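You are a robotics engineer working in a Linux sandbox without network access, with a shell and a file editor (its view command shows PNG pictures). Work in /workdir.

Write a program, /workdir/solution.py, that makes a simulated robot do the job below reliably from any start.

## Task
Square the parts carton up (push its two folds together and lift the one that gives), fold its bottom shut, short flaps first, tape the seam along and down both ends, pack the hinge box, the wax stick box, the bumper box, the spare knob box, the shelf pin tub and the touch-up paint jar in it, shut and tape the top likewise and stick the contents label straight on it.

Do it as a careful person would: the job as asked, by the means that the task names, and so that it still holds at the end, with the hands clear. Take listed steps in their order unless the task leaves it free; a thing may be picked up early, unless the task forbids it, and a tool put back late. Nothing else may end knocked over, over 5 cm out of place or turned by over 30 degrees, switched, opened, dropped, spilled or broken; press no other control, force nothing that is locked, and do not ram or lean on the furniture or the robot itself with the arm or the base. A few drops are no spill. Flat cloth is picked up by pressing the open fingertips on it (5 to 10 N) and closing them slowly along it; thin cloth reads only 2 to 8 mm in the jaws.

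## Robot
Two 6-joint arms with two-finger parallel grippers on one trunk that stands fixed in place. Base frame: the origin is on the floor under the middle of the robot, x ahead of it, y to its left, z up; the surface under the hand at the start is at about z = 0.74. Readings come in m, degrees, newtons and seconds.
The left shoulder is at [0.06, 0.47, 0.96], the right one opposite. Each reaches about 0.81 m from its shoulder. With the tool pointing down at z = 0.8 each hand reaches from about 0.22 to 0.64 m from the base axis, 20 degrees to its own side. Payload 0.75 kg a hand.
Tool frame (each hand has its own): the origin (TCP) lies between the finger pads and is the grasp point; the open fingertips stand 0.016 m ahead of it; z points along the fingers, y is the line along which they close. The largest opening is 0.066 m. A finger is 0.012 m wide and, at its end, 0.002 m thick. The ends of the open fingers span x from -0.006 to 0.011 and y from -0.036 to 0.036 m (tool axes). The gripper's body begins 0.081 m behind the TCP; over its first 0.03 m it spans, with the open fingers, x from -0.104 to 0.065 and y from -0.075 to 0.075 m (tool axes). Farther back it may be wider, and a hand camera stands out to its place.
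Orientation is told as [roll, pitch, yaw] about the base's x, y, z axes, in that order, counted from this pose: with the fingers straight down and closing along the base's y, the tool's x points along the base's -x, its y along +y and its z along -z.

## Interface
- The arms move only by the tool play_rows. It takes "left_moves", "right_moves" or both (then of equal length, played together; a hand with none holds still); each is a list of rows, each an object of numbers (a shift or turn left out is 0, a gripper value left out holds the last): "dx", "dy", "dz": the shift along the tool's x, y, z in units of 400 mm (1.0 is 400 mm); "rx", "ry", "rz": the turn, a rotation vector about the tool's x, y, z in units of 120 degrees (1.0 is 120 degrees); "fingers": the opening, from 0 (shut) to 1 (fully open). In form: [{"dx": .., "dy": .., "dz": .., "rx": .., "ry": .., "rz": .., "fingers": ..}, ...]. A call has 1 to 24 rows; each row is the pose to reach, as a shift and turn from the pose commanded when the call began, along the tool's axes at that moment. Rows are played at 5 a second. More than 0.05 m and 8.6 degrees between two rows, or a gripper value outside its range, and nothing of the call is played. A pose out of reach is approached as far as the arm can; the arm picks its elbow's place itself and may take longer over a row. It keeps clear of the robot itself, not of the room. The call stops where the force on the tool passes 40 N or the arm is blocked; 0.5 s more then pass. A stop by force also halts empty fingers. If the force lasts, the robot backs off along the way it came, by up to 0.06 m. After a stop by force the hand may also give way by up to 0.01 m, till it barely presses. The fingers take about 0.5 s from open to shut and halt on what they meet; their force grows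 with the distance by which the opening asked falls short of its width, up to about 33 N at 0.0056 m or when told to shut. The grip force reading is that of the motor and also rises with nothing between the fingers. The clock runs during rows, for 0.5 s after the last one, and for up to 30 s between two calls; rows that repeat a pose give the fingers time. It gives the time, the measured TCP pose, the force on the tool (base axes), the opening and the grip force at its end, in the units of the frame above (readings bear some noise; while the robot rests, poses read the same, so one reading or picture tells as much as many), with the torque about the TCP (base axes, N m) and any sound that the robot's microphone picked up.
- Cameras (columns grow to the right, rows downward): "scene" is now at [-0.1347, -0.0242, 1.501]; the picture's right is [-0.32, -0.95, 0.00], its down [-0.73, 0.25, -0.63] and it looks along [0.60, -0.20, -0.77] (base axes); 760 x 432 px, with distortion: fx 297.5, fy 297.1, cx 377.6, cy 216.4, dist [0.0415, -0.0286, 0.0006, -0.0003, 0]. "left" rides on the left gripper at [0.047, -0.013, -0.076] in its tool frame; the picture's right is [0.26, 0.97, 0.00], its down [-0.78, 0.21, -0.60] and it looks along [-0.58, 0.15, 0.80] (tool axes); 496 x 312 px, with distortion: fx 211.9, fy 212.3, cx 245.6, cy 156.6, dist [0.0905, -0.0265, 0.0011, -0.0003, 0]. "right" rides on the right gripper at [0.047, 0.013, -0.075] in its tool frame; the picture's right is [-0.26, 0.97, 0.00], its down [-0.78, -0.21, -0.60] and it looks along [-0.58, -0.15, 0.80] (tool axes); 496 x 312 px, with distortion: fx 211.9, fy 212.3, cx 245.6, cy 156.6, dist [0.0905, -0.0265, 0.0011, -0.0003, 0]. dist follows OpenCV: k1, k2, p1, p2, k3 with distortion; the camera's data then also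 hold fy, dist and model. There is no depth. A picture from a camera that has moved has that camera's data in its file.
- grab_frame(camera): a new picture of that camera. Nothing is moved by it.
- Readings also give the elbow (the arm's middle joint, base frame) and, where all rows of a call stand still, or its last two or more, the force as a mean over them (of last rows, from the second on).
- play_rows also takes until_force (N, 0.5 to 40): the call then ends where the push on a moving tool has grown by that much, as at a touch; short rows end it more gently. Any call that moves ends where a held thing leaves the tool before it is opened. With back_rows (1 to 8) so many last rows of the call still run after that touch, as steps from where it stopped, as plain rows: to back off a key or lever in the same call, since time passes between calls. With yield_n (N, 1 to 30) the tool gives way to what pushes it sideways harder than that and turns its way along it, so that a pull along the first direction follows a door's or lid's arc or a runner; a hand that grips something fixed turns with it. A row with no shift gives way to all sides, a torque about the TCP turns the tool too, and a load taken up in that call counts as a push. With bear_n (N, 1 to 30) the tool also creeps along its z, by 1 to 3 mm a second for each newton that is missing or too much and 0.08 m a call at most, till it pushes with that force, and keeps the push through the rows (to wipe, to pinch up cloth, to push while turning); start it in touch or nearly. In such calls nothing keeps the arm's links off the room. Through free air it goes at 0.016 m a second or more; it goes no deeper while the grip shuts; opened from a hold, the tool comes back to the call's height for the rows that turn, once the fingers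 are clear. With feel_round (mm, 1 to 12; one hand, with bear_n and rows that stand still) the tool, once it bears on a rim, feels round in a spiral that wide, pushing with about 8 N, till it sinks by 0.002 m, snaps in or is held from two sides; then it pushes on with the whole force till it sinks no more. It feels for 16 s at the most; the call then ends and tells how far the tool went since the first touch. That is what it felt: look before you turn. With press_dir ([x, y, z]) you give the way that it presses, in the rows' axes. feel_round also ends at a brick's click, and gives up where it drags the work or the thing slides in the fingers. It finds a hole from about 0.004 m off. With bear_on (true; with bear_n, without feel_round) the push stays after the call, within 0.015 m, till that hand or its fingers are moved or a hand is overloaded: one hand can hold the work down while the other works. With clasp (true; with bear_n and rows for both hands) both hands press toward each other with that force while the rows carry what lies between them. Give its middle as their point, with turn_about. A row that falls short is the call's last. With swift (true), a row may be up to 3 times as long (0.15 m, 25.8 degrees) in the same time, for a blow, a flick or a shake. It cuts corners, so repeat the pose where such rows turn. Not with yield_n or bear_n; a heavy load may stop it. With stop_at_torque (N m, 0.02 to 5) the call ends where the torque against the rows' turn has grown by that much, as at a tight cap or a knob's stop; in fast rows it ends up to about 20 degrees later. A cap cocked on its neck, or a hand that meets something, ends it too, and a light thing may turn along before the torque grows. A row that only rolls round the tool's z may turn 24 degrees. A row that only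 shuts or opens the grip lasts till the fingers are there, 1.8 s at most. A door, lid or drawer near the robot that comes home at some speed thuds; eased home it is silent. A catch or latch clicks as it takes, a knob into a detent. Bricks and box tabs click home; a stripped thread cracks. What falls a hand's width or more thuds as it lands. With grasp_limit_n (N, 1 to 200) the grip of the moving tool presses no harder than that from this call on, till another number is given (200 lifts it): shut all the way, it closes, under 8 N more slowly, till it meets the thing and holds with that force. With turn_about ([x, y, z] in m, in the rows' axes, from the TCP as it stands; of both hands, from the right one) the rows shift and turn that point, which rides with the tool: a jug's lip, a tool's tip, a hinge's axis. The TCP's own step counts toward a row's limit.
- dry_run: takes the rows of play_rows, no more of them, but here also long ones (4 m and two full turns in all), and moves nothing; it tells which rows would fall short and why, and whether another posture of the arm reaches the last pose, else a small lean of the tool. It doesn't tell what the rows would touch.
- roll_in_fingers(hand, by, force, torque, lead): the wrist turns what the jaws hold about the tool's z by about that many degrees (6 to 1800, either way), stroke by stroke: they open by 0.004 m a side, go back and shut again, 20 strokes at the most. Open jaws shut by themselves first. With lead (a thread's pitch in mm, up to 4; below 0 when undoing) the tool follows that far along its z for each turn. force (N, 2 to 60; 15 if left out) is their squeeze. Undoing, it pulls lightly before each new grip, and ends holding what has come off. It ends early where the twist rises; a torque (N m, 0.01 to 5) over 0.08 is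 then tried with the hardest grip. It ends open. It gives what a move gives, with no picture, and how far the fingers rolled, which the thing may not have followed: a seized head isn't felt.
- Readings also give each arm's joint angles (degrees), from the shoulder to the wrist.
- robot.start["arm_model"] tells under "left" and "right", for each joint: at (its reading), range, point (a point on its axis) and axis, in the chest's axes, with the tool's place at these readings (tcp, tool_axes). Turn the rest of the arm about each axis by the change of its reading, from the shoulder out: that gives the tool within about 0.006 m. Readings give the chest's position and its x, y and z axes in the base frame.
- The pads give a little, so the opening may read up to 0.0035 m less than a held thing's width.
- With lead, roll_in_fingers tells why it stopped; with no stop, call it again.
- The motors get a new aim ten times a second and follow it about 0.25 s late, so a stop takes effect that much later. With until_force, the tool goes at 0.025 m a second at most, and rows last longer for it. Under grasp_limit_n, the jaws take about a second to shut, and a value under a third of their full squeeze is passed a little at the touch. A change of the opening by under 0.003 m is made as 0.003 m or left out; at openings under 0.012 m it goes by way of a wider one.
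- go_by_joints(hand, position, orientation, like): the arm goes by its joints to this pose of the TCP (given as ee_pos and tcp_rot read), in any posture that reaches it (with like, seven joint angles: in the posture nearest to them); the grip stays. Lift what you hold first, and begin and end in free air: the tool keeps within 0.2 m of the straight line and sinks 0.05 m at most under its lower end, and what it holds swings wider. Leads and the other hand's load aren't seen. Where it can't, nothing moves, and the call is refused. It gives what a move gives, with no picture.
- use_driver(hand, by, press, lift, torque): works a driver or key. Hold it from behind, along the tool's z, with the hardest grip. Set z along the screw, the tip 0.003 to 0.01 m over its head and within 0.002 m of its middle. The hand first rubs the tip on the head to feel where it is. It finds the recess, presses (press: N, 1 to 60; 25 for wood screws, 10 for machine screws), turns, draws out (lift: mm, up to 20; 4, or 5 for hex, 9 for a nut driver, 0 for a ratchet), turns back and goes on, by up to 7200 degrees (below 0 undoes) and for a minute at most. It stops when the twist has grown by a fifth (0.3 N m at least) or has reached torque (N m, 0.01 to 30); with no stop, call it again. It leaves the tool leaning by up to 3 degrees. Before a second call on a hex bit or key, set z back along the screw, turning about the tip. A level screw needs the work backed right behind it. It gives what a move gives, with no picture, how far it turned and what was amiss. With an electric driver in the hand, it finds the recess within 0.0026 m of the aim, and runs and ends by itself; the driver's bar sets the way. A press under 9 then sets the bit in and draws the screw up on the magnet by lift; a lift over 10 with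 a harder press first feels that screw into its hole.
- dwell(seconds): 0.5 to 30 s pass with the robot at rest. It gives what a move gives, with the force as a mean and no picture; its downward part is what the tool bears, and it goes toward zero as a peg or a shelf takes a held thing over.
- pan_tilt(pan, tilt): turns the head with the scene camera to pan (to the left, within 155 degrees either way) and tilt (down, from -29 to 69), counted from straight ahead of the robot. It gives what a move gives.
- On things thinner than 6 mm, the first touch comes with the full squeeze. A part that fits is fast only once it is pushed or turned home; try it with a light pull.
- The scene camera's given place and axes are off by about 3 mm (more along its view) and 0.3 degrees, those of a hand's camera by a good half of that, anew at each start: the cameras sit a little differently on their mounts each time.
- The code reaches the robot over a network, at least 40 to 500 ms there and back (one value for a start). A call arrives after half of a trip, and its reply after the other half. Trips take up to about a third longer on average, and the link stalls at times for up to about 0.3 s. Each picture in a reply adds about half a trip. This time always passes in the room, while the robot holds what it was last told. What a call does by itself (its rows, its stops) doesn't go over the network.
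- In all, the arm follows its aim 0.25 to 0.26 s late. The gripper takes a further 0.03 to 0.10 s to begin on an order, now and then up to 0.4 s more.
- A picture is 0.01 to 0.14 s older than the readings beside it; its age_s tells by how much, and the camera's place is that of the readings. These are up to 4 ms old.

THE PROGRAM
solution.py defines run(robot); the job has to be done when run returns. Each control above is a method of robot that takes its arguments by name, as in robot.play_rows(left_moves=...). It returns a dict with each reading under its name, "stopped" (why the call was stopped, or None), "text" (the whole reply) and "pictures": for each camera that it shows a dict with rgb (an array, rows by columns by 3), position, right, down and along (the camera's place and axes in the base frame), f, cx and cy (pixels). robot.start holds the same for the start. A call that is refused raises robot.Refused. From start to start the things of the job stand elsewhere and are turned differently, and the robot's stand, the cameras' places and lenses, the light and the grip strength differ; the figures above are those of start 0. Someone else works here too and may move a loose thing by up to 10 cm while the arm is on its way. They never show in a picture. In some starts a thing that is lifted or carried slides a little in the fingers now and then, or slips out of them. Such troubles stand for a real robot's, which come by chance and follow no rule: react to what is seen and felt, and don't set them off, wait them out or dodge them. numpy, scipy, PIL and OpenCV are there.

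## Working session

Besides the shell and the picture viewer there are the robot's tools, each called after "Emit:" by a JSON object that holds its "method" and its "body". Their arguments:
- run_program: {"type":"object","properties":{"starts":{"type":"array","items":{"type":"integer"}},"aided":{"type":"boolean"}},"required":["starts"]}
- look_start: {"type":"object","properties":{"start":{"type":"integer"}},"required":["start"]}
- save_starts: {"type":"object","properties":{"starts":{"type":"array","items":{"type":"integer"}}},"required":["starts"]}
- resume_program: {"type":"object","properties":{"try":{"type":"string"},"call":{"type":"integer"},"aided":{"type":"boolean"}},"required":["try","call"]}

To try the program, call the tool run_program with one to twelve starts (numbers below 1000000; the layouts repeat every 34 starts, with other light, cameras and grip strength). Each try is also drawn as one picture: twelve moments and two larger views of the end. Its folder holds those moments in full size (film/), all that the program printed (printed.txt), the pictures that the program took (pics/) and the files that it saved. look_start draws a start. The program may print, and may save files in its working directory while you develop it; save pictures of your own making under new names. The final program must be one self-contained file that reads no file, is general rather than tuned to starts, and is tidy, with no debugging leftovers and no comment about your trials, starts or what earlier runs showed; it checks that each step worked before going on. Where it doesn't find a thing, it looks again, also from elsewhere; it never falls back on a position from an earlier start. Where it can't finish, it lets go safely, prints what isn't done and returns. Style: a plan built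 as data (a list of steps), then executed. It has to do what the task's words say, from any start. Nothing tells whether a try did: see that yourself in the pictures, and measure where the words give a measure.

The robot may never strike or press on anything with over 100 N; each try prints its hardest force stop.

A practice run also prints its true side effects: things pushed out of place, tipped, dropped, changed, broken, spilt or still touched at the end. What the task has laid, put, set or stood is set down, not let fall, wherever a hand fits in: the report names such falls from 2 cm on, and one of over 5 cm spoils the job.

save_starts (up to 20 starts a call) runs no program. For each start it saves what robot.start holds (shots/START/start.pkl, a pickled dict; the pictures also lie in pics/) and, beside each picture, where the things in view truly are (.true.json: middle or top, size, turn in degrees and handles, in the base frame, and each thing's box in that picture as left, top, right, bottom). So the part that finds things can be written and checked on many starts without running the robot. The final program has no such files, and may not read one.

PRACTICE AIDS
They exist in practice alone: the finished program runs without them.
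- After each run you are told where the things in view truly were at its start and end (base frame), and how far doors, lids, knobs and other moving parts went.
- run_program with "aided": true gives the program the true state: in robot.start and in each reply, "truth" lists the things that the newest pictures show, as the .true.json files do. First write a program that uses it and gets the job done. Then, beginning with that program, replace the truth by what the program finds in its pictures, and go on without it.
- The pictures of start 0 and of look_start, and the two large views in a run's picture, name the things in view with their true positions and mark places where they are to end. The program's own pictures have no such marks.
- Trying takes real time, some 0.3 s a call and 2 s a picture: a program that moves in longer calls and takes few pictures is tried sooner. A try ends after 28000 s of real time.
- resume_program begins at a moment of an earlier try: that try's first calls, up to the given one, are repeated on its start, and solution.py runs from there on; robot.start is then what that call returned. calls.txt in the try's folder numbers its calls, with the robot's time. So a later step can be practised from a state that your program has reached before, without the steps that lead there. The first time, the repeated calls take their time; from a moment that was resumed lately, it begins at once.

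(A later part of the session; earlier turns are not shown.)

```bash
cd /workdir && sed -n 1,330p src/skills.py
```

```text
# ---------------------------------------------------------------- getting one's bearings

class Surveyor(Planner):
    def __init__(self, robot):
        super().__init__(robot)
        self.head, self.items, self.packed = None, {}, []

    def scene(self, pan=-10, tilt=52):
        if self.head != (pan, tilt):
            self.call("pan_tilt", pan=pan, tilt=tilt)
            self.call("dwell", seconds=0.5)
            self.head = pan, tilt
        return self.look("scene")

    def rest(self, *hands):
        """Take the arms out of the head camera's view, unless they hold or press something."""
        for hand in hands or HANDS:
            busy = self.held[hand] is not None or self.arm[hand].push.any()
            if not busy and np.linalg.norm(self.target(hand)[0] - REST[hand][0]) > 0.03:
                self.transfer(hand, ik(hand, *REST[hand]))

    def calibrate(self):
        """Find the errors of the joints, mounts and cameras from views of the taped rectangle."""
        self.swing(REST, {L: 1, R: 1})
        shots = [("scene", self.scene(*head), None) for head in ((-50, 58), (15, 50), (-20, 52))]
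        mark = find_mark(shots[-1][1])
        for hand in HANDS:
            for p, angles in CALIBRATION_POSES[hand]:
                self.swing({hand: (vec(*p), aim(*angles))})
                self.call("dwell", seconds=0.5)
                shots.append((hand, self.picture(hand), self.arm[hand].q))
            self.swing({hand: REST[hand]})
        fit, support = fit_calibration(shots, mark)
        print(support, fit["mark"])  # DEV
        if min(support[L], support[R]) < 3:
            raise Trouble("the hand cameras see too little of the marked work place")
        self.use_calibration(fit)

    def use_calibration(self, fit):
        self.fit = fit  # DEV
        MOUNT.update(fit["mount"])
        self.camera_fix, self.mark = fit["camera"], vec(*fit["mark"], TABLE)
        for hand, arm in self.arm.items():
            arm.goal, arm.offset = arm.goal + fit["offset"][hand], fit["offset"][hand]
        self.things["back of the bench"] = [block(self.mark + vec(0.28, 0, 0.13), (0.2, 0.46, 0.26)),
                                            block(self.mark + vec(0.32, 1.0, 0.14), (0.2, 0.7, 0.28))]

    def map_bench(self):
        self.rest()
        views = [self.scene(35), self.scene(10)]
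        self.clutter = Clutter(views, self.mark)
        return views[-1]

    def survey(self):
        """Find all the things of the job, and the bare places on the bench."""
        self.note_items(self.map_bench(), ITEMS)
        self.see_feeder()
        self.see_gun()
        self.see_flat()
        missing = [name for name in ITEMS if name not in self.items]
        if missing:
            raise Trouble(f"cannot find the {missing[0]}")

    def search(self, what, find, fit, pans):
        """Find a thing with the head camera, if need be from other directions and with the arms out of the way."""
        for pan in pans:
            view = self.scene(pan)
            thing, score = find(view)
            thing, share = fit(thing, [view])
            check(self, what, thing, score, share)  # DEV
            if score > 0.3 and share > 0.6:
                return thing
            self.rest()
        raise Trouble(f"cannot find the {what}")

    def see_feeder(self):
        self.feeder = self.search("label", lambda view: find_label(view, (0.35, self.mark[1] + 0.17), (0.8, self.mark[1] + 0.65)),
                                  fit_label, (0, 10, -10))
        self.things.update(feeder=self.feeder.blocks(), label=self.feeder.label_blocks())
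        return self.feeder

    def see_gun(self):
        self.gun = self.search("tape gun", lambda view: find_gun(view, (0.18, -1.05), (0.85, self.mark[1] - 0.1)), fit_gun, (-35, -45, -25))
        self.things["gun"] = self.gun.blocks()
        return self.gun

    def see_flat(self):
        self.flat = self.search("flat carton", lambda view: find_flat(view, (0.12, -0.85), (0.8, 0.2)), fit_flat, (-20, -30, -10))
        self.things["carton"] = self.flat.blocks()
        return self.flat

    def note_item(self, item):
        self.items[item.name], self.things[item.name] = item, item.blocks()

    def note_items(self, view, names):
        """Note where the picture shows the items, unless that is where they are known to be."""
        for name in names:
            item, sure = find_item(name, view, (0.2, -0.4), (0.72, 0.8))
            check(self, name, item, sure)  # DEV
            known = self.items.get(name)
            if sure > 0.25 and (known is None or np.linalg.norm(item.foot - known.foot) > 0.012 and likeness(known, view) < sure
                                and view.sees(known.points(), self.blocks((name, "bench"))).mean() > 0.4):
                self.note_item(item)


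# ---------------------------------------------------------------- moving the items

class Handler(Surveyor):
    @staticmethod
    def pick_way(item, grip):
        p, axes = placed(grip, item.foot, rot(Z, item.yaw))
        return [(p - back * axes[:, 2], axes) for back in (0.08, 0.035, 0)] + [(p + 0.06 * Z, axes)]

    def rate_grip(self, hand, item, grip):
        return self.rate(hand, self.pick_way(item, grip), item.fingers(0.02), (item.name, "bench"))

    def ranked_grips(self, hand, item, grips):
        """(rating, the item as seen from the end that is gripped, grip), best first."""
        options = [(min(self.rate_grip(hand, held, grip), 0.014) - 0.004 * (1 + grip[1][2, 2]) - 0.02 * (1 - grip[1][1, 1])
                    - 0.00001 * abs(wrap(held.yaw)), held, grip) for held in item.symmetries() for grip in grips]
        return sorted(options, key=lambda option: -option[0])

    def pick(self, hand, name, choose):
        """Pick an item up; choose(item) gives the item as it is to be gripped, and the grip."""
        for _ in range(4):
            item, grip = choose(self.items[name])
            self.make_ready(hand, self.pick_way(item, grip), 1)
            self.settle(hand)
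            seen, sure = find_item(name, self.look(hand), item.foot - 0.13, item.foot + 0.13)
            check(self, name, seen, sure)  # DEV
            if sure < 0.25:
                raise Trouble(f"the {name} is not where it was")
            self.note_item(seen)
            seen.yaw = item.yaw + (0 if item.round else wrap(seen.yaw - item.yaw, 90 if name == KNOB else 180))
            if np.linalg.norm(seen.foot - item.foot) < 0.012 and abs(seen.yaw - item.yaw) < 12:
                break
        else:
            raise Trouble(f"the {name} does not keep its place")
        _, near, at, up = self.pick_way(seen, grip)
        slant = seen.size[1] * (1 / grip[1][1, 1] - 1) * 1.6
        self.go(hand, *near, fingers=seen.fingers(0.02 + slant))
        self.settle(hand)
        self.go(hand, *at, step=0.012)
        self.settle(hand, 0.003, 1)
        show(self, hand, 'pick')  # DEV
        width = self.grip(hand, 0)
        print('  width', width)  # DEV
        if not -0.006 < width - seen.size[1] < 0.006 + slant:
            self.grip(hand, 1)
            self.go(hand, *up)
            raise Trouble(f"the fingers missed the {name}")
        del self.things[name]
        self.held[hand], self.arm[hand].load = seen.balls(grip), (0.6, np.zeros(3))
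        self.go(hand, *up, step=0.02)
        self.check_holding(hand, seen.size[1])
        return grip

    def check_holding(self, hand, width):
        if self.arm[hand].opening < width - 0.01:
            self.let_go(hand)
            raise Slipped(f"something slipped out of the {hand} hand")

    def set_down(self, hand, item, grip):
        hover, near, at, up = self.pick_way(item, grip)
        self.make_ready(hand, [up, at, hover])
        self.go(hand, *raised(at, 0.015))
        self.settle(hand)
        self.check_holding(hand, item.size[1])
        self.go(hand, *raised(at, -0.002), step=0.008)
        self.let_go(hand)
        self.grip(hand, (self.arm[hand].opening + 0.014) / FULL_OPENING)
        self.trace({hand: [near, hover]})
        self.note_item(item)

    def can_be_packed(self, item):
        return self.ranked_grips(L, item, packing_grips(item)[:1])[0][0] > 0.006

    def free_spot(self, hand, item, grip, places, yaws, margin, suits):
        """The item at the first of the places where it can be set down, and which suits it."""
        stack = stacked(self.blocks((item.name, "bench")))
        for place in places:
            for yaw in yaws:
                spot = Item(item.name, place, yaw, item.size)
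                outline = np.vstack([spot.points(), place + np.outer((1, -1), heading(yaw + 90)) * (item.size[1] / 2 + 0.009)])
                if (self.clutter.room(outline) > margin and distances(outline, stack).min() > 0.025
                        and self.rate_grip(hand, spot, grip) > 0.008 and suits(spot)):
                    return spot
        return None

    def move_item(self, hand, name, grips, *where):
        """Bring an item to a free spot; the arguments after its grips are those of free_spot."""
        spots = []

        def choose(item):
            for rating, held, grip in self.ranked_grips(hand, item, grips(item))[:8]:
                spots.append(rating > 0.002 and self.free_spot(hand, held, grip, *where))
                if spots[-1]:
                    print('  grip', hand, round(rating, 4), round(held.yaw), turn_of(grip[1] @ DOWN).round(), spots[-1].foot, spots[-1].yaw)  # DEV
                    return held, grip
            raise OutOfReach(f"the {hand} hand finds no grip on the {name}")

        grip = self.pick(hand, name, choose)
        self.set_down(hand, spots[-1], grip)

    def aside(self):
        """The items that stand out of the way of the work on the carton."""
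        return [item for item in self.items.values() if item.foot[1] > 0.30]

    def leaves_all_in_reach(self, spot):
        known, self.things[spot.name] = self.things[spot.name], spot.blocks()
        near = [item for item in self.aside() if item.name != spot.name and np.linalg.norm(item.foot - spot.foot) < 0.17]
        good = all(map(self.can_be_packed, [spot] + near))
        self.things[spot.name] = known
        return good

    def bring_nearer(self, name):
        """Bring an item that the left hand cannot take well to the middle of the bench."""
        self.map_bench()
        item = self.items[name]
        ways = [(R, square_grips, 0.004), (L, slanting_grips, 0), (R, slanting_grips, 0)]
        hand, grips, _ = max(ways, key=lambda way: self.ranked_grips(way[0], item, way[1](item))[0][0] + way[2])
        middle = vec(0.36, 0.02, TABLE) if hand == R else vec(0.42, 0.1, TABLE)
        places = sorted((middle + vec(x, y, 0) for x in np.arange(-0.08, 0.14, 0.02) for y in np.arange(-0.1, 0.16, 0.02)),
                        key=lambda p: np.linalg.norm(p - middle))
        self.move_item(hand, name, grips, places, (0, 180, 40, -140, -45, 135, 90, -90), 0.012,
                       lambda spot: self.ranked_grips(L, spot, square_grips(spot))[0][0] > 0.01)
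        if hand == R:
            self.rest(R)

    def set_aside(self, name):
        item = self.items[name]
        if self.ranked_grips(L, item, square_grips(item))[0][0] < 0.007:
            self.bring_nearer(name)
        places = [vec(x, y, TABLE) for x in np.arange(0.28, 0.54, 0.015) for y in np.arange(0.315, 0.72, 0.005)]
        places = sorted((p for p in places if self.clutter.room([p]) > 0.03), key=lambda p: 0.03 * p[1] + 0.01 * p[0] - self.clutter.room([p]))
        self.move_item(L, name, square_grips, places, (0, 180), 0.003, self.leaves_all_in_reach)

    def clear_one(self):
        """Set aside the nearest item that is in the way of the work on the carton."""
        waiting = [item for item in self.items.values() if item not in self.aside()]
        if waiting:
            self.set_aside(min(waiting, key=lambda item: np.linalg.norm(item.foot - MOUNT[L][0])).name)
            self.note_items(self.scene(10), [item.name for item in self.items.values() if item not in self.aside()])


# ---------------------------------------------------------------- squaring and carrying the carton

NOT_CARTON = ("carton", "bench")
CLASP_FINGERS, SHUT = {L: 0, R: 0.85}, {L: 0, R: 0}


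class Erector(Handler):
    def note_carton(self, carton):
        self.carton, self.things["carton"] = carton, carton.blocks()
        return carton

    def see_carton(self):
        for pan in (-10, -10, 5, -25):
            view = self.scene(pan)
            carton, share = fit_carton(self.carton, [view])
            if share < 0.85:
                carton, share = max((carton, share), find_carton(self.carton, view), key=lambda fit: fit[1])
            check(self, "carton", carton, share)  # DEV
            if share > 0.8:
                return self.note_carton(carton)
            self.rest()
        raise Trouble(f"cannot find the carton {self.carton.stance}")

    def get_ready(self, see, ways, fingers):
        """Bring the hands to the first poses of ways(thing), and again if the thing has been moved meanwhile."""
        thing = see()
        for _ in range(4):
            planned = ways(thing)
            for hand in planned:
                self.make_ready(hand, planned[hand], fingers[hand])
            thing = see()
            if all(np.linalg.norm(ways(thing)[hand][0][0] - planned[hand][0][0]) < 0.012 for hand in planned):
                return thing
        raise Trouble("the carton does not keep its place")

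    def squaring_ratings(self, flat):
        tube = lying_tube(flat)
        yield self.clearance(flat.surface()) - 0.005
        yield self.clearance(Carton(flat.at(-0.145), flat.yaw, LYING, shear=-45).surface()) - 0.005
        left, right = squaring_ways(flat)
        yield self.rate(L, left, 0, NOT_CARTON)
        yield self.rate(R, sum(right, []), 1, NOT_CARTON)
        yield self.rate_both(joined(beside((tube.centre, tube.yaw, STAND_UP.roll)), clasp(tube.centre, tube.yaw, STAND_UP.roll)),
                             CLASP_FINGERS, NOT_CARTON)

    def slide_flat(self):
        """Drag the flat carton to where both hands can work on it."""
        _, goal = best_of((Flat(*at) for at in places_round(0.39, -0.305, -90, (-0.048, 0.04, -0.06, 0.04), (0, 6, -6, 12, 18))),
                          self.squaring_ratings, 0.012)
        print('  goal', goal.middle, goal.yaw)  # DEV
        for _ in range(5):
            flat = self.see_flat()
            if np.linalg.norm(flat.middle - goal.middle) < 0.008 and abs(flat.yaw - goal.yaw) < 3:
                return
            way = press_way(self.get_ready(self.see_flat, lambda flat: {R: press_way(flat, goal)}, {R: 1}), goal)
            self.trace({R: way[:3]}, step=0.015)
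            self.trace({R: way[3:]}, step=0.015, turn=3)
        if min(self.squaring_ratings(self.see_flat())) < 0.003:
            raise Trouble("the flat carton does not slide to its place")

    def square(self):
        """Push the folds together, lift the right one and bend the carton past the square, so that it stays open."""
        def ways(flat):
            left, right = squaring_ways(flat)
            return {L: left, R: sum(right, [])}

        flat = self.get_ready(self.see_flat, ways, {L: 0, R: 1})
        left, (push, lift, over, back) = squaring_ways(flat)
        self.trace({L: left[:1], R: push[:1]})
        for hand in HANDS:
            self.settle(hand)
        self.trace({L: left[1:2], R: push[1:2]}, step=0.015)
        self.trace({L: left[2:3], R: push[2:]}, step=0.006); show(self, L); show(self, R); carton(self)
        self.trace({R: lift}, step=0.01); show(self, R); carton(self)
        self.trace({L: left[3:]}); carton(self)
        self.trace({R: over}, step=0.015); show(self, R); carton(self)
        self.call("dwell", seconds=2)
        self.trace({R: back}, step=0.015); carton(self)
        self.note_carton(lying_tube(flat))
        if abs(self.see_carton().shear) > 20:
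            raise Trouble("the carton does not stay open")

    def carry_ratings(self, K, goal, carry):
```

```bash
cd /workdir && sed -n 330,640p src/skills.py
```

```text
    def carry_ratings(self, K, goal, carry):
        stages = carry_stages(K, goal, carry)
        yield min(0.02, self.clearance(carried_surface(K, stages)) - 0.005) + max(0, 0.02 - self.clearance(K.surface()))
        ways = carry_ways(stages)
        yield min(self.reach(hand, ways[hand]) for hand in HANDS) + 0.005
        yield self.rate_both({hand: way[5:] for hand, way in ways.items()}, CLASP_FINGERS, NOT_CARTON)

    def relocate(self, ratings, places, stance, carry):
        """Bring the carton to the best rated of the places, unless it stands well where it is."""
        K = self.see_carton()
        if carry is BRING and min(ratings(K)) > 0.005:
            return
        rating, goal = best_of((Carton(*at, stance, K.flaps if carry is BRING else (0, 0)) for at in places),
                               lambda goal: one_by_one(ratings(goal), self.carry_ratings(K, goal, carry)), 0.014)
        if rating < -0.004:
            raise OutOfReach("there is no place for the carton that both hands can reach")
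        print('  goal', goal.centre, goal.yaw)  # DEV
        self.carry(goal, carry)

    def carry(self, goal, carry):
        """Clasp the carton between both hands, lift it, turn it about its length and set it down at the goal."""
        K = self.get_ready(self.see_carton, lambda K: carry_ways(carry_stages(K, goal, carry)), CLASP_FINGERS)
        first, *over, last = carry_stages(K, goal, carry)
        self.trace(clasp(*first, gap=0.014))
        for hand in HANDS:
            self.settle(hand)
        self.trace(joined(clasp(*first, gap=0.001), clasp(*first, force=carry.force)), step=0.007); show(self, L); show(self, R); carton(self)
        self.trace(clasp(*over[0], force=carry.force), step=0.015); box_truth(self)
        self.trace(joined(*(clasp(*stage, force=carry.force) for stage in over[1:])), step=0.015, turn=5); show(self, L); show(self, R); box_truth(self)
        self.trace(clasp(last[0] + 0.012 * Z, *last[1:], force=carry.force), step=0.015)
        self.trace(clasp(last[0] - 0.004 * Z, *last[1:], force=carry.force), step=0.006)
        self.note_carton(goal)
        skew = 0.0
        for _ in range(3 if goal.stance == ON_FLAPS else 0):
            if abs(self.see_carton().shear) < 1.2:
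                break
            skew = np.clip(skew + self.carton.shear, -8, 8)
            self.trace(clasp(*last, force=carry.force, skew=skew))
        self.trace(joined(clasp(*last, skew=skew), clasp(*last, gap=0.012, skew=skew), beside(last)), step=0.008)
        self.see_carton()


# ---------------------------------------------------------------- shutting and taping

FOLD_TO = {"short": 140, "long": 86}


class Sealer(Erector):
    def closing_ratings(self, K):
        yield self.clearance(K.surface()) - 0.005
        way = sum(tape_ways(K, GUN_GRIP), [])
        yield self.reach(R, way) - 0.005
        held, self.held[R] = self.held[R], GUN_HELD
        rating = min(self.rate(R, part, 0.33, NOT_CARTON + ("gun",)) + spare for part, spare in ((way[:5], 0.016), (way[4:], 0)))
        self.held[R] = held
        yield rating
        yield self.rate(L, hold_way(K), 1, NOT_CARTON)
        yield self.rate(L, side_hold_way(K), 0, NOT_CARTON)
        for kind, angle in FOLD_TO.items():
            yield self.rate_both(flap_ways(K, kind, -20, angle), SHUT, NOT_CARTON)

    def bring_to_closing_place(self, stance, carry):
        self.relocate(self.closing_ratings, places_round(0.378, -0.125, -66, (-0.048, 0.03, -0.06, 0.035), (0, -4, 4, -8, 8, -12)), stance, carry)

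    def lag(self, hand):
        """How far the hand is from where it should be."""
        return float(np.linalg.norm(self.pose(hand)[0] - self.target(hand)[0]))

    def fold(self, kind):
        """Fold a pair of flaps far enough for their creases to set, and let them spring back."""
        top = FOLD_TO[kind]
        K = self.get_ready(self.see_carton, lambda K: dict(reversed(flap_ways(K, kind, -20, top).items())), SHUT)
        self.trace({hand: way[:1] for hand, way in flap_ways(K, kind, -20, top).items()})
        for hand in HANDS:
            self.settle(hand)
        for first, last in ((-20, 30), (30, 80), (80, top)):
            self.trace(flap_ways(K, kind, first, last), step=0.015); show(self, L); show(self, R); carton(self)
        self.call("dwell", seconds=12 if kind == "short" else 3); carton(self)
        self.trace(flap_ways(K, kind, top, 55 if kind == "short" else 30, 0), step=0.015)
        self.trace({hand: [raised(self.target(hand), 0.05)] for hand in HANDS})
        self.note_carton(K.with_flaps(84, 0 if kind == "short" else 50))
        self.see_carton()

    def press(self, way, fingers):
        self.make_ready(L, way, fingers)
        self.settle(L)
        self.trace({L: way[1:]}, step=0.012); show(self, L, 'press'); carton(self)

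    def lift_off(self, hand):
        p, axes = self.target(hand)
        self.trace({hand: [(p + 0.01 * Z, axes), (p + 0.035 * Z - 0.025 * axes[:, 2], axes)]}, step=0.008)

    def gun_ways(self, gun, grip=GUN_GRIP):
        """The ways down to the gun and up with it, with the least tilt that the wrist allows."""
        for tilt in range(6, 24, 2):
            down, up = gun_way(gun, grip, tilt), raising_way(gun, grip, tilt)
            try:
                margin, path = postures_for(R, down + up)[0]
            except OutOfReach:
                continue
            if min(margin, *(joint_margin(q - self.arm[R].offset) for q in path)) > 2.5:
                print('  tilt', tilt)  # DEV
                return down, up
        raise OutOfReach("the right hand does not reach the tape gun")

    def take_gun(self):
        self.rest(R)
        gun = self.get_ready(self.see_gun, lambda gun: {R: sum(self.gun_ways(gun), [])}, {R: 0.7})
        self.settle(R)
        seen, share = fit_gun(gun, [self.look(R)]); check(self, "tape gun", seen, share)
        self.gun = seen if share > 0.5 else gun
        (above, near, at), up = self.gun_ways(self.gun)
        self.go(R, *near)
        self.settle(R)
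        self.go(R, *at, step=0.015)
        self.settle(R, 0.003, 1); show(self, R, 'gun')
        width = self.grip(R, 0); print('  gun', width, self.reply['right_grip_force'])
        if not 0.014 < width < 0.036:
            self.grip(R, 0.7)
            self.go(R, *above)
            raise Trouble("the fingers missed the tape gun's handle")
        del self.things["gun"]
        self.hold_gun(GUN_GRIP)
        self.trace({R: up[:1]}, step=0.006); show(self, R); self.look(R); true_grip(self, GUN_GRIP)
        self.trace({R: up[1:-1]}, step=0.015); show(self, R); true_grip(self, GUN_GRIP)
        self.trace({R: up[-1:]}, step=0.015); show(self, R); true_grip(self, GUN_GRIP)

    def hold_gun(self, grip):
        self.gun_grip, self.held[R] = grip, in_tool(GUN_BALLS, grip)
        self.arm[R].load = 4.3, (vec(0.11, 0.01, 0) - grip[0]) @ grip[1]
        self.arm[R].point = (ROLLER - grip[0]) @ grip[1]

    def see_gun_in_hand(self):
        self.check_holding(R, 0.022)
        views = [self.look(R), self.scene(-25)]
        grip, share = fit_grip(GUN_RED, gun_edges, self.gun_grip, self.pose(R), views, (0.012, 0.006, 0.003))
        print('  gun grip', grip[0], turn_of(grip[1] @ GUN_GRIP[1].T).round(1), round(share, 2)); true_grip(self, self.gun_grip)  # DEV
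        self.hold_gun(grip)
        return grip

    def return_gun(self):
        down, up = self.gun_ways(self.gun, self.gun_grip)
        self.make_ready(R, (down + up)[::-1])
        down, up = self.gun_ways(self.gun, self.see_gun_in_hand())
        self.go(R, *raised(up[-2], 0.015))
        self.settle(R)
        self.trace({R: up[-2::-1]}, step=0.012); show(self, R)
        self.let_go(R)
        self.trace({R: [between(up[0], down[-1], 0.5)]})
        self.grip(R, 0.7)
        self.trace({R: down[-2::-1]})
        self.things["gun"] = self.gun.blocks()

    def tape(self):
        K = self.see_carton()
        self.rest(L)
        self.take_gun()
        self.make_ready(R, sum(tape_ways(K, self.gun_grip), []))
        K = self.get_ready(self.see_carton, lambda K: {L: hold_way(K)}, {L: 1})
        self.press(hold_way(K), 1)
        self.note_carton(K.with_flaps(90, 90))
        grip = self.see_gun_in_hand()
        K = self.see_carton()
        come, climb, first, rest, descend, leave = tape_ways(K, grip)

        def roll(way, settle=False, step=0.01):
            for point in way:
                self.trace({R: [point]}, step=step); print(self.n, gun_true(self, K, grip))
            if settle:
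                self.settle(R)

        roll(come, True)
        roll(climb, True)
        roll(first)
        self.lift_off(L)
        self.press(side_hold_way(K), 0)
        roll(rest, True)
        roll(descend); keep(self, 'wall')
        roll(leave, step=0.02)
        self.lift_off(L)
        self.return_gun()
        self.rest(L)
        self.see_carton()


# ---------------------------------------------------------------- packing and labelling

class Packer(Sealer):
    def rate_berth(self, K, item, grip):
        return self.rate(L, packing_way(K, item, grip), item.fingers(0.01), NOT_CARTON + (item.name,))

    def packing_ratings(self, K):
        yield self.clearance(K.surface()) - 0.005
        yield 0.008 + self.clutter.room([K.at(*at[:2]) for share in (1, 0.6) for at in border(share * vec(LENGTH + 0.01, WIDTH + 0.01))]) * 3 - 0.012
        for item in map(self.items.get, BERTHS):
            yield max(self.rate_berth(K, item, grip) for grip in packing_grips(item))
        stage = carry_stages(K, K, BRING)[0]
        yield self.rate_both(joined(beside(stage), clasp(*stage)), CLASP_FINGERS, NOT_CARTON)

    def bring_to_packing_place(self, carry):
        if carry is TURN_OVER:
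            self.map_bench()
        self.relocate(self.packing_ratings, places_round(0.36, 0, -78, (-0.048, 0.04, -0.075, 0.05), (0, 6, -6, 12, -12, 18)), UPRIGHT, carry)

    def see_item_in_hand(self, item, grip, view):
        self.check_holding(L, item.size[1])
        own = Item(item.name, np.zeros(3), 0, item.size)
        seen, share = fit_grip(own.points(), lambda view, points: [(item.tint, outline(view, points))], grip, self.pose(L), [view], (0.008, 0.004, 0.002))
        print('  in hand', ((seen[0] - grip[0]) * 1000).round(), turn_of(seen[1] @ grip[1].T).round(), round(share, 2)); true_item_grip(self, item, grip)  # DEV
        return grip

    def pack(self, name):
        K = self.see_carton()

        def choose(item):
            grips = [grip for grip in packing_grips(item) if self.rate_berth(K, item, grip) > 0.004]
            rating, held, grip = max((self.ranked_grips(L, item, [grip])[0] for grip in grips), key=lambda option: min(option[0], 0.005), default=(-1, 0, 0))
            if rating < 0:
                raise OutOfReach(f"the left hand cannot bring the {name} into the carton")
            chosen.append(held)
            return held, grip

        chosen = []
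        grip = self.pick(L, name, choose)
        item = chosen[-1]
        self.make_ready(L, packing_way(K, item, grip))
        self.settle(L)
        view = self.look(L)
        grip = self.see_item_in_hand(item, grip, view)
        K = self.see_carton()
        seen, share = fit_carton(K, [view], (0.008, 0.004, 0.002)); check(self, "carton", seen, share)
        over, above, low, along, at = packing_way(K, item, grip)
        self.go(L, *over)
        self.settle(L)
        self.go(L, *above, step=0.02)
        self.settle(L); show(self, L, 'above')
        self.go(L, *low, step=0.012)
        self.settle(L, 0.002, 2); show(self, L, 'low')
        self.trace({L: [along, at]}, step=0.006)
        self.settle(L, 0.003, 1); show(self, L, 'at')
        self.check_holding(L, item.size[1])
        self.let_go(L)
        self.grip(L, item.fingers(0.01))
        self.go(L, *raised(at, 0.03), step=0.012)
        self.go(L, *raised(at, over[0][2] - at[0][2]))
        berth = BERTHS[name]
        seen, share = fit_item(Item(name, (*K.at(berth.last, berth.across)[:2], TABLE + berth.level), K.yaw, item.size), [self.look(L)], blocks=K.blocks())
        check(self, name, seen, share); in_carton(self, name)
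        self.packed.append(name)


LABEL_TURNS = (-55, -60, -50, -65, -45, -70)


class Job(Packer):
    def rate_turn(self, K, turn):
        """How well the label can be brought onto the carton with the fingers turned so far from its length."""
        skip = NOT_CARTON + ("label",)
        return min(self.rate(L, laying_way(K, turn), 0, skip), self.rate(L, pinching_way(self.feeder, turn), 0.35, skip, K.blocks()) + 0.002)

    def label_ratings(self, K):
        yield self.clearance(K.surface()) - 0.005
        yield self.rate(R, dab_way(K, 0.046) + dab_way(K, -0.048), 0.7, NOT_CARTON)
        yield best_of(LABEL_TURNS, lambda turn: [self.rate_turn(K, turn)], 0.014)[0]

    def bring_to_label_place(self):
        self.see_feeder()
        self.relocate(self.label_ratings, places_round(0.355, -0.15, -56, (-0.036, 0.03, -0.06, 0.065), (0, -5, 5, -10)), UPRIGHT, BRING)

    def stick_label(self):
        self.bring_to_label_place()
        K = self.carton
        _, turn = best_of(LABEL_TURNS, lambda turn: [self.rate_turn(K, turn)], 0.014); print('  turn', turn, _)
        feeder = self.get_ready(self.see_feeder, lambda feeder: {L: pinching_way(feeder, turn)}, {L: 0.35})
        far, near, at, *up = pinching_way(feeder, turn)
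        self.go(L, *near)
        self.settle(L)
        self.look(L)  # DEV
        self.go(L, *at, step=0.01)
        self.settle(L); show(self, L)
        print(self.grip(L, 0))
        self.trace({L: up}, step=0.008); label_true(self, K)
        del self.things["label"]
        self.held[L] = np.array([(0, 0, 0.02, 0.01)])
        K = self.get_ready(self.see_carton, lambda K: {L: laying_way(K, turn)}, {L: None}); label_true(self, K)
        way = laying_way(K, turn)
        self.go(L, *way[1])
        self.settle(L)
        self.trace({L: way[2:-2]}, step=0.005); label_true(self, K); show(self, L)
        self.let_go(L)
        self.make_ready(R, dab_way(K, 0.03), 0.7)
        self.settle(R)
        self.trace({R: dab_way(K, 0.03)[1:]}, step=0.01); label_true(self, K)
        self.grip(L, 0.15)
        self.trace({L: way[-2:-1]}, step=0.004)
        self.trace({L: way[-1:]}); label_true(self, K)
        self.rest(L)
        for last, along in ((0.03, 0.046), (0.046, 0), (0, -0.025), (-0.025, -0.048)):
            self.trace({R: [dab_way(K, last)[1]] + dab_way(K, along)[1:]}, step=0.012); label_true(self, K)
        self.trace({R: dab_way(K, along)[1::-1]})
        self.rest()
        K = self.see_carton(); label_true(self, K)
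```

```bash
cd /workdir && cat src/carton.py src/things.py src/ways.py
```

```text
# ---------------------------------------------------------------- the carton

LENGTH, WIDTH, HEIGHT, BOARD = 0.24, 0.17, 0.101, 0.004
LONG_FLAP, SHORT_FLAP = 0.085, 0.082


def tip(p, R):
    """The tool pose that puts the fingertips at p."""
    return p - 0.016 * R[:, 2], R


# The dark lines on the flat carton: the slots between its flaps, its creases and the edges that face the robot.
FLAT_LINES = np.array([(x, y, TABLE + z) for x, y, z in (
    (-0.035, 0.052, 0.011), (-0.035, 0.128, 0.011), (-0.035, -0.052, 0.011), (-0.035, -0.128, 0.011),
    (-0.2, 0.047, 0.008), (-0.04, 0.047, 0.012), (-0.2, -0.047, 0.008), (-0.04, -0.047, 0.012),
    (-0.03, 0.051, 0.013), (0.2, 0.051, 0.013), (-0.03, -0.051, 0.013), (0.2, -0.051, 0.013),
    (-0.2, -0.134, 0.005), (0.2, -0.136, 0.007), (-0.206, -0.13, 0.004), (-0.206, 0.13, 0.004))])


class Flat:
    """The carton lying flat: its middle and the direction from its left fold to its right one."""

    def __init__(self, middle, yaw):
        self.middle, self.yaw, self.along = vec(*middle[:2], TABLE), yaw, heading(yaw)

    def at(self, along, across=0.0, up=0.0):
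        return self.middle + rot(Z, self.yaw) @ vec(along, across, up)

    def surface(self):
        return np.array([self.at(x, y, 0.007) for x, y, _ in border((LENGTH + WIDTH, 0.272))])

    def blocks(self):
        return [block(self.at(0, 0, 0.007), (LENGTH + WIDTH, 0.272, 0.014), rot(Z, self.yaw))]


LYING, ON_FLAPS, UPRIGHT = "lying on its side", "standing on its open flaps", "standing on its bottom"


class Carton:
    """The opened carton: the place of its middle, its long direction, how it stands, and its upper flaps' angles.

    Lying, its upper end is the one toward the robot. Shear is by how much its corners are off the square."""

    def __init__(self, place, yaw, stance, flaps=(0, 0), shear=0.0):
        self.yaw, self.stance, self.flaps, self.shear = yaw, stance, tuple(flaps), shear
        level = {LYING: 0.002 + (WIDTH + 0.002) / 2 * np.cos(np.radians(shear)), ON_FLAPS: 0.137, UPRIGHT: 0.052}[stance]
        self.centre, self.along = vec(*place[:2], TABLE + level), heading(yaw)
        self.up = heading(yaw - 90) if stance == LYING else Z
        self.across = np.cross(self.up, self.along)
        self.slant = rot(self.up, -shear) @ self.across

    def at(self, along, across, up=0.0):
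        """A point given from the middle of the upper rim."""
        return self.centre + along * self.along + across * self.slant + (HEIGHT / 2 + up) * self.up

    def with_flaps(self, short, long):
        return Carton(self.centre, self.yaw, self.stance, (short, long), self.shear)

    def hinge(self, kind, side):
        """Middle of an upper flap's crease, and the way in which that flap folds."""
        if kind == "short":
            return self.at(side * (LENGTH / 2 + 0.001), 0, -BOARD), side * np.cross(self.up, self.slant)
        return self.at(0, side * (WIDTH / 2 + 0.001)), -side * self.across

    def sides(self):
        """For each wall: its crease, its axes, its width and depth, and its flap's axes and length."""
        for kind, span, reach, angle in zip(("short", "long"), (WIDTH, LENGTH), (SHORT_FLAP, LONG_FLAP), self.flaps):
            for side in (1, -1):
                hinge, inward = self.hinge(kind, side)
                axes = np.column_stack([inward, np.cross(self.up, inward), self.up])
                depth = (hinge - self.centre) @ self.up + (0.052 if self.stance == UPRIGHT else HEIGHT / 2 + reach)
                yield hinge, axes, span, depth, rot(axes[:, 1], angle) @ axes, reach

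    def blocks(self):
        return [b for hinge, axes, span, depth, flap, reach in self.sides()
                for b in (block(hinge - depth / 2 * self.up, (BOARD, span, depth), axes),
                          block(hinge + reach / 2 * flap[:, 2], (BOARD, span - 0.005, reach), flap))]

    def points(self):
        """For each wall, both ends of its foot, of its crease and of its flap's free edge."""
        out = []
        for hinge, axes, span, depth, flap, reach in self.sides():
            outside, half = hinge - 0.003 * axes[:, 0], (span / 2 + 0.003) * axes[:, 1]
            edge = hinge + reach * flap[:, 2] - 0.001 * flap[:, 0]
            out += [middle + end * half for middle in (outside - depth * self.up, outside, edge) for end in (1, -1)]
        return np.array(out)

    def edges(self):
        """Those that can be seen as edges, as pairs of indices into points()."""
        pairs = []
        for wall in range(4):
            angle, covered = self.flaps[wall // 2], wall < 2 and self.flaps[1] > 70
            own = [(0, 1), (0, 2)] + ([(2, 3)] if angle > 25 else []) + ([] if covered or wall > 1 and angle > 80 else [(2, 4), (3, 5), (4, 5)])
            pairs += [(6 * wall + a, 6 * wall + b) for a, b in own]
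        return pairs

    def surface(self):
        """Points spread over all its edges."""
        points = self.points()
        return np.vstack([np.linspace(points[6 * wall + a], points[6 * wall + b], 9)
                          for wall in range(4) for a, b in ((0, 1), (0, 2), (2, 3), (2, 4), (4, 5))])


def on_flap(hinge, inward, angle, radius, off=0.0):
    """The point at radius from a flap's crease, off its outer face, when it is folded by angle."""
    c, s = np.cos(np.radians(angle)), np.sin(np.radians(angle))
    return hinge + radius * (c * Z + s * inward) + off * (s * Z - c * inward)


# ---------------------------------------------------------------- the other things of the job

HINGES, WAX, BUMPERS, KNOB, TUB, JAR = ("hinge box", "wax stick box", "bumper box", "spare knob box", "shelf pin tub",
                                        "touch-up paint jar")
ITEMS = {HINGES: ("blue", (0.078, 0.044, 0.040)), WAX: ("orange", (0.075, 0.032, 0.022)), BUMPERS: ("yellow", (0.062, 0.040, 0.020)),
         KNOB: ("green", (0.046, 0.042, 0.040)), TUB: ("grey", (0.041, 0.041, 0.034)), JAR: ("grey", (0.041, 0.041, 0.042))}


class Item:
    """A thing to pack: the middle of its underside and the direction of its length."""

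    def __init__(self, name, foot, yaw, size=None):
        self.name, self.foot, self.yaw = name, np.array(foot, float), yaw
        self.tint, self.round = ITEMS[name][0], name in (TUB, JAR)
        self.size = vec(*ITEMS[name][1]) if size is None else size

    def blocks(self):
        middle = self.foot + self.size[2] / 2 * Z
        if self.round:
            return [block(middle, self.size * [0.92, 0.38, 1], rot(Z, a)) for a in (0, 45, 90, 135)]
        return [block(middle, self.size, rot(Z, self.yaw))]

    def points(self):
        if self.round:
            return np.vstack([ring(self.foot, 0.019), ring(self.foot + self.size[2] * Z, 0.0205)])
        return corners(self.blocks()[0])

    def symmetries(self):
        turns = range(0, 360, 20) if self.round else range(0, 360, 90 if self.name == KNOB else 180)
        return [Item(self.name, self.foot, wrap(self.yaw + turn), self.size[[1, 0, 2]] if turn % 180 == 90 else self.size) for turn in turns]

    def fingers(self, spare):
        return min(1.0, (self.size[1] + spare) / FULL_OPENING)

    def grip(self, tilt, along=0.0):
        """Tool pose in the item's frame, closing across it and leaning back along it by tilt."""
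        return vec(along, 0, max(0.019 - 0.00012 * abs(tilt), self.size[2] - 0.015)), rot(Y, -tilt) @ DOWN

    def balls(self, grip):
        r = min(self.size[1:]) / 2
        reach = self.size / 2 - r
        centres = np.array([vec(x, y, self.size[2] / 2) for x in (-reach[0], 0, reach[0]) for y in (-reach[1], reach[1])])
        return np.column_stack([(centres - grip[0]) @ grip[1], np.full(len(centres), 1.15 * r)])


Berth = namedtuple("Berth", "first last across level tilts offset")
BERTHS = {WAX: Berth(-0.066, -0.079, 0.004, 0.007, (-12, -6), 0.0225), BUMPERS: Berth(0.072, 0.086, -0.008, 0.007, (36, 42), -0.016),
          HINGES: Berth(0.002, 0.002, -0.042, 0.006, (8, 14, 20), 0), JAR: Berth(-0.022, -0.022, 0.042, 0.005, (4, 11, 17), 0),
          TUB: Berth(0.044, 0.028, 0.042, 0.006, (20, 26), 0), KNOB: Berth(0.002, 0.002, -0.042, 0.046, (8, 14, 21), 0)}


def packing_grips(item):
    return [item.grip(tilt, BERTHS[item.name].offset) for tilt in BERTHS[item.name].tilts]


def square_grips(item):
    return [item.grip(tilt) for tilt in (0, 15, -15, 28, -28, 40, 50)]


def slanting_grips(item):
    """Grips for the edge of an arm's reach: the item rights itself between the fingers."""
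    return [(p + abs(side) * 0.0002 * Z, rot(Z, turn) @ rot(X, side) @ axes)
            for p, axes in map(item.grip, (20, 35, 48)) for turn in (-30, -15, 0, 15, 30) for side in (-14, 0, 14)]


def placed(grip, origin, axes):
    """The tool pose for a grip on a thing whose frame has this origin and these axes."""
    return origin + axes @ grip[0], axes @ grip[1]


def raised(pose, by):
    return pose[0] + by * Z, pose[1]


LABEL, LABEL_LEVEL, LABEL_ACROSS = vec(0.114, 0.076), TABLE + 0.075, 0.044


class Feeder:
    """The label feeder, given by the middle of its label and the direction from the label's free edge inward."""

    def __init__(self, middle, yaw):
        self.middle, self.yaw, self.axes = vec(*middle[:2], LABEL_LEVEL), yaw, rot(Z, yaw)

    def blocks(self):
        return [block(self.middle + self.axes @ vec(0.026, 0, -0.0375), (0.12, 0.12, 0.075), self.axes)]

    def label_blocks(self):
        return [block(self.middle, (*LABEL, 0.002), self.axes)]


ROLLER, HUB, RIM, GUN_LEVEL = vec(0.2355, -0.0348, 0), vec(0.128, 0.0286, 0.024), vec(0.128, 0.0795, -0.029), TABLE + 0.029
GUN_RED = np.vstack([ring(HUB, 0.036), corners(block((0.0055, 0, -0.001), (0.125, 0.02, 0.034)))])
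GUN_GRIP = (vec(0.056, 0, 0.003), aim(0, 90, 180))
GUN_BALLS = np.array([(x, 0, 0, 0.018) for x in np.linspace(-0.05, 0.08, 6)]
                     + [(*(HUB * [1, 1, 0] + 0.025 * heading(a)), 0.03) for a in range(0, 360, 60)]
                     + [(0.2376, -0.0348, z, 0.0125) for z in (-0.016, 0, 0.016)] + [(0.2, -0.02, 0, 0.02)])


def in_tool(balls, grip):
    return np.column_stack([(balls[:, :3] - grip[0]) @ grip[1], balls[:, 3]])


GUN_HELD = in_tool(GUN_BALLS, GUN_GRIP)


class Gun:
    """The tape gun lying on its side: the middle of its handle and the direction from there toward the roller."""

    def __init__(self, handle, yaw):
        self.handle, self.yaw, self.axes = vec(*handle[:2], GUN_LEVEL), yaw, rot(Z, yaw)

    def blocks(self):
        return [block(self.handle + self.axes @ centre, size, self.axes)
                for centre, size in ((vec(0.01, 0, 0), (0.14, 0.02, 0.036)), (vec(0.165, 0.017, 0), (0.17, 0.125, 0.058)))]


# ---------------------------------------------------------------- the hands' ways, given the things' places

L, R = HANDS


def joined(*ways):
    """Ways for both hands, one after the other."""
    return {hand: sum((way[hand] for way in ways), []) for hand in HANDS}


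def press_way(flat, goal):
    """The right hand's open fingertips press on the flat carton and drag it; it follows a turn only while it slides."""
    strokes = 1 + 2 * int(abs(goal.yaw - flat.yaw) / 9 + 0.6)
    way = []
    for k in range(strokes + 1):
        share = k / strokes
        at = Flat(flat.middle + (goal.middle - flat.middle) * share - 0.04 * Y * (k % 2 == 1 and k < strokes), flat.yaw + (goal.yaw - flat.yaw) * share)
        way.append((*tip(at.at(-0.015, 0, 0.011), aim(at.yaw + 180, 84)), -10 * Z))
    return [raised(way[0], 0.07), raised(way[0], 0.012)] + way + [raised(way[-1], 0.004), raised(way[-1], 0.07)]


def squaring_ways(flat):
    """The left hand's way as a stop at the left fold; the right one's in parts: push, lift, bend over, let back."""
    fold, crease, u = flat.at(-0.205, 0.01), flat.at(0.035, 0.01, 0.004), flat.along

    def stop(along, up):
        return tip(fold + along * u + up * Z, aim(flat.yaw + 15, 48, -90))

    def poke(angle, push, up=0.0, force=(0, 0)):
        """One fingertip is at the right fold; as that rises, the other one comes down on the upper wall."""
        axes = aim(flat.yaw + 180, np.interp(angle, [40, 75, 85], [45, 80, 90]), np.interp(angle, [40, 85], [28, 45]))
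        edge = crease + WIDTH * (np.cos(np.radians(angle)) * u + np.sin(np.radians(angle)) * Z)
        other = axes[:, 1] * np.sign(axes[:, 1] @ (Z - u))
        return (*tip(edge - push * u + up * Z + 0.004 * axes[:, 0] + 0.034 * other, axes), -force[0] * u - force[1] * Z)

    left = [stop(-0.015, 0.04), stop(-0.014, -0.001), stop(0.006, -0.001), stop(-0.04, 0.02), stop(-0.15, 0.2)]
    right = [[poke(2, -0.015, 0.04), poke(2, -0.014, -0.003), poke(2, 0.012, -0.003)],
             [poke(8, 0.012), poke(14, 0.012), poke(20, 0.008)] + [poke(angle, 0.004) for angle in range(30, 71, 10)]
             + [poke(78, 0.002, 0, (0, 3)), poke(85, 0, 0.003, (1, 8))],
             [poke(angle, 0, 0.003, (np.interp(angle, [90, 125], [1, 0]), np.interp(angle, [100, 130], [8, 5]))) for angle in range(95, 136, 10)],
             [poke(angle, 0, up) for angle, up in ((128, 0.003), (118, 0.005), (108, 0.008), (100, 0.015), (100, 0.05))]]
    return left, right


def lying_tube(flat):
    return Carton(flat.at(-0.08), flat.yaw, LYING, shear=5)


Carry = namedtuple("Carry", "roll turn up top force")
STAND_UP, TURN_OVER, BRING = Carry(90, -90, 0, 0.94, 12), Carry(-35, 180, -0.025, 0.94, 12), Carry(180, 0, 0.025, 0.85, 15)


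def carry_stages(K, goal, carry):
    """Where the clasped point goes, as (point, azimuth, roll): from the carton's place, through the air, to the goal."""
    start = K.centre + carry.up * K.up
    end = goal.centre + carry.up * np.cos(np.radians(carry.turn)) * Z
    over = [(vec(*(start + (end - start) * k)[:2], carry.top), K.yaw + (goal.yaw - K.yaw) * k, carry.roll + carry.turn * k)
            for k in np.linspace(0, 1, 13)]
    return [(start, *over[0][1:])] + over + [(end, *over[-1][1:])]


def carried_surface(K, stages):
    """Points of the carton all along its way."""
    start, _, first = stages[0]
    own = K.surface() - start
    return np.vstack([p + own @ (rot(Z, az - K.yaw) @ rot(K.along, roll - first)).T for p, az, roll in stages])


def beside(stage):
    return clasp(stage[0] + 0.02 * Z, *stage[1:], 0.035)


def carry_ways(stages):
    return joined(beside(stages[0]), *(clasp(*stage) for stage in stages), beside(stages[-1]))


def clasp(point, az, roll, gap=0.0, force=0.0, skew=0.0):
    """Both hands on the carton's end walls: the left one is a pivot, the right one's two fingertips turn it."""
    u = heading(az)
    up, lean = rot(u, roll) @ Z, np.radians(6 * np.cos(np.radians(roll)))
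    z = rot(Z, skew) @ (-np.cos(lean) * u - np.sin(lean) * up)
    left, right = aim(az, 7), frame(z, np.cross(z, up))
    reach = (LENGTH / 2 + BOARD + 0.001 + gap) * u
    return {L: [(*tip(point - reach + 0.006 * left[:, 0], left), force * u)],
            R: [(*tip(point + reach - 0.002 * right[:, 0], right), -force * u)]}


def flap_ways(K, kind, first, last, effort=1.0):
    """Both hands' shut fingertips push a pair of flaps from one angle to another, against each other."""
    az, ways = K.yaw, {}
    if kind == "short":
        hands = {L: (-1, aim(az - K.shear, 60)), R: (1, aim(az - K.shear + 180, 60))}
        radii, moments, shift = [0.068, 0.05], [0, 0.3, 0.35, 0.12], 0.0
    else:
        hands = {L: (1, aim(az - 28, 42, 90)), R: (-1, aim(az + 91, 55, 180))}
        radii, moments, shift = [0.066, 0.066], [0, 0.4, 0.45, 0.3], -0.055
    for hand, (side, axes) in hands.items():
        hinge, inward = K.hinge(kind, side)
        ways[hand] = []
        for angle in np.linspace(first, last, int(abs(last - first) / 12) + 2):
            radius, moment = np.interp(angle, [60, 110], radii), np.interp(angle, [-3, 15, 45, 90], moments)
            point = on_flap(hinge + shift * K.along, inward, angle, radius, 0.006)
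            ways[hand].append((*tip(point, axes), on_flap(0, inward, angle, 0, -effort * moment / radius)))
    return ways


def hold_way(K):
    """The left hand's open fingertips press one long flap each."""
    axes = aim(K.yaw, 50)
    return [(*tip(K.at(-0.07, 0, up), axes), -force * Z) for up, force in ((0.085, 0), (0.05, 0), (0.03, 3), (0.004, 14))]


def side_hold_way(K):
    """The left hand holds the carton down beside the seam."""
    axes = aim(K.yaw - 45, 27, -90)
    return [(*tip(K.at(-0.068, across, up), axes), -force * Z) for across, up, force in ((0.08, 0.04, 0), (0.06, 0.015, 0), (0.06, 0.004, 12))]


def gun_pose(K, grip, along, up, lean, twist=0.0, push=(0, 0)):
    """The tool pose that puts the roller over the seam; the gun leans forward by lean and pushes along and down."""
    c, s = np.cos(np.radians(lean)), np.sin(np.radians(lean))
    x, y = s * K.along - c * Z, c * K.along + s * Z
    axes = rot(K.along, -twist) @ np.column_stack([x, y, np.cross(x, y)])
    return (*placed(grip, K.at(along, 0, up) - axes @ ROLLER, axes), push[0] * K.along - push[1] * Z)


def tape_ways(K, grip):
    """The roller's way in parts: to the far wall, up it, along the first of the seam, along the rest, down the near wall, away."""
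    low = K.stance == UPRIGHT
    tail, start, end, twist = (0.043, -60, 66, 14) if low else (0.055, -66, 75, 0)
    parts = ([(0.17, -tail + 0.04, start), (0.16, -tail + 0.01, start), (0.14, -tail, start)],
             [(0.134, -tail, start, 0, (-5, 0)), (0.134, -0.008, start, 0, (-5, 0)), (0.145, 0.02, -40), (0.108, 0.025, 0)],
             [(0.108, 0.012, 0, 0, (0, 6)), (0.03, 0.012, 5, 0, (0, 6))],
             [(-0.108, 0.012, 10, 0, (0, 6)), (-0.115, 0.025, 25), (-0.15, 0.015, 56, twist / 3), (-0.148, -0.014, end, twist / 2)],
             [(-0.134, -0.014, end, twist / 2, (5, 0)), (-0.134, -tail - 0.003, end, twist, (5, 0))],
             [(-0.155, -tail, end - 5, twist), (-0.16, -0.025, 50, twist / 2), (-0.16, 0, 35), (-0.16, 0.03, 20), (-0.16, 0.07, 10)])
    return [[gun_pose(K, grip, *point) for point in part] for part in parts]


def gun_way(gun, grip, tilt):
    """Down to the handle; the tool is tilted sideways a little, which keeps the wrist off its limit."""
    p, axes = gun.handle + gun.axes @ grip[0], gun.axes @ rot(X, -tilt) @ grip[1]
    return [(p - back * axes[:, 2], axes) for back in (0.09, 0.04, 0)]


def raising_way(gun, grip, tilt):
    """Held out level, the gun would sink between the fingers: it is rolled up on its rim, and only then lifted."""
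    rim = gun.handle + gun.axes @ RIM
    way = [(*placed(grip, rim - axes @ RIM, axes), -2.5 * Z) for axes in (gun.axes @ rot(X, -angle) for angle in np.linspace(tilt, 75, 14))]
    return way + [raised(way[-1], 0.06)]


def berth_pose(K, item, grip, along, up):
    """The item leans toward the carton's middle, so that the gripper fits between the flaps, and stands on its inner edge."""
    berth = BERTHS[item.name]
    half = np.copysign(item.size[1] / 2, berth.across)
    axes = rot(K.along, 460 * berth.across) @ rot(Z, K.yaw)
    edge = vec(*K.at(along, berth.across - half)[:2], TABLE + berth.level + up)
    return placed(grip, edge + half * axes[:, 1], axes)


def packing_way(K, item, grip):
    """Over the carton, down into it, along to the berth, down onto it."""
    berth = BERTHS[item.name]
    low = berth_pose(K, item, grip, berth.first, 0.009)
    return [(vec(*low[0][:2], 0.985), low[1]), raised(low, 0.04), low,
            berth_pose(K, item, grip, berth.last, 0.008), berth_pose(K, item, grip, berth.last, -0.001)]


def pinching_way(feeder, turn):
    """The left hand takes the label by its free corner and peels it off."""
    p, axes = tip(feeder.middle + feeder.axes @ vec(-0.047, 0.013, -0.001), aim(feeder.yaw + turn, 14, -90))
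    return [(p - back * axes[:, 2], axes) for back in (0.075, 0.04, 0)] + [
        (p + feeder.axes @ by, axes) for by in (vec(-0.01, 0, 0.02), vec(-0.03, 0, 0.06), vec(-0.04, 0.02, 0.13))]


def laying_way(K, turn):
    """The label's far end hangs down and touches first; then the rest is laid on, and the fingers draw back."""
    axes = aim(K.yaw + turn, 8, -90)
    way = [tip(K.at(-0.047 + 0.016 * min(1, up / 0.05) ** 2, LABEL_ACROSS + 0.013, up + 0.002), axes)
           for up in (0.1, 0.07, 0.05, 0.04, 0.03, 0.02, 0.008)]
    return way + [(way[-1][0] - back * axes[:, 2] + up * Z, axes) for back, up in ((0.035, 0), (0.085, 0.04))]


def dab_way(K, along):
    """The right hand's open fingertips press the label on."""
    axes = aim(K.yaw + 180, 55)
    return [(*tip(K.at(along, LABEL_ACROSS, up), axes), -force * Z) for up, force in ((0.04, 0), (0.008, 0), (0.002, 10))]
```

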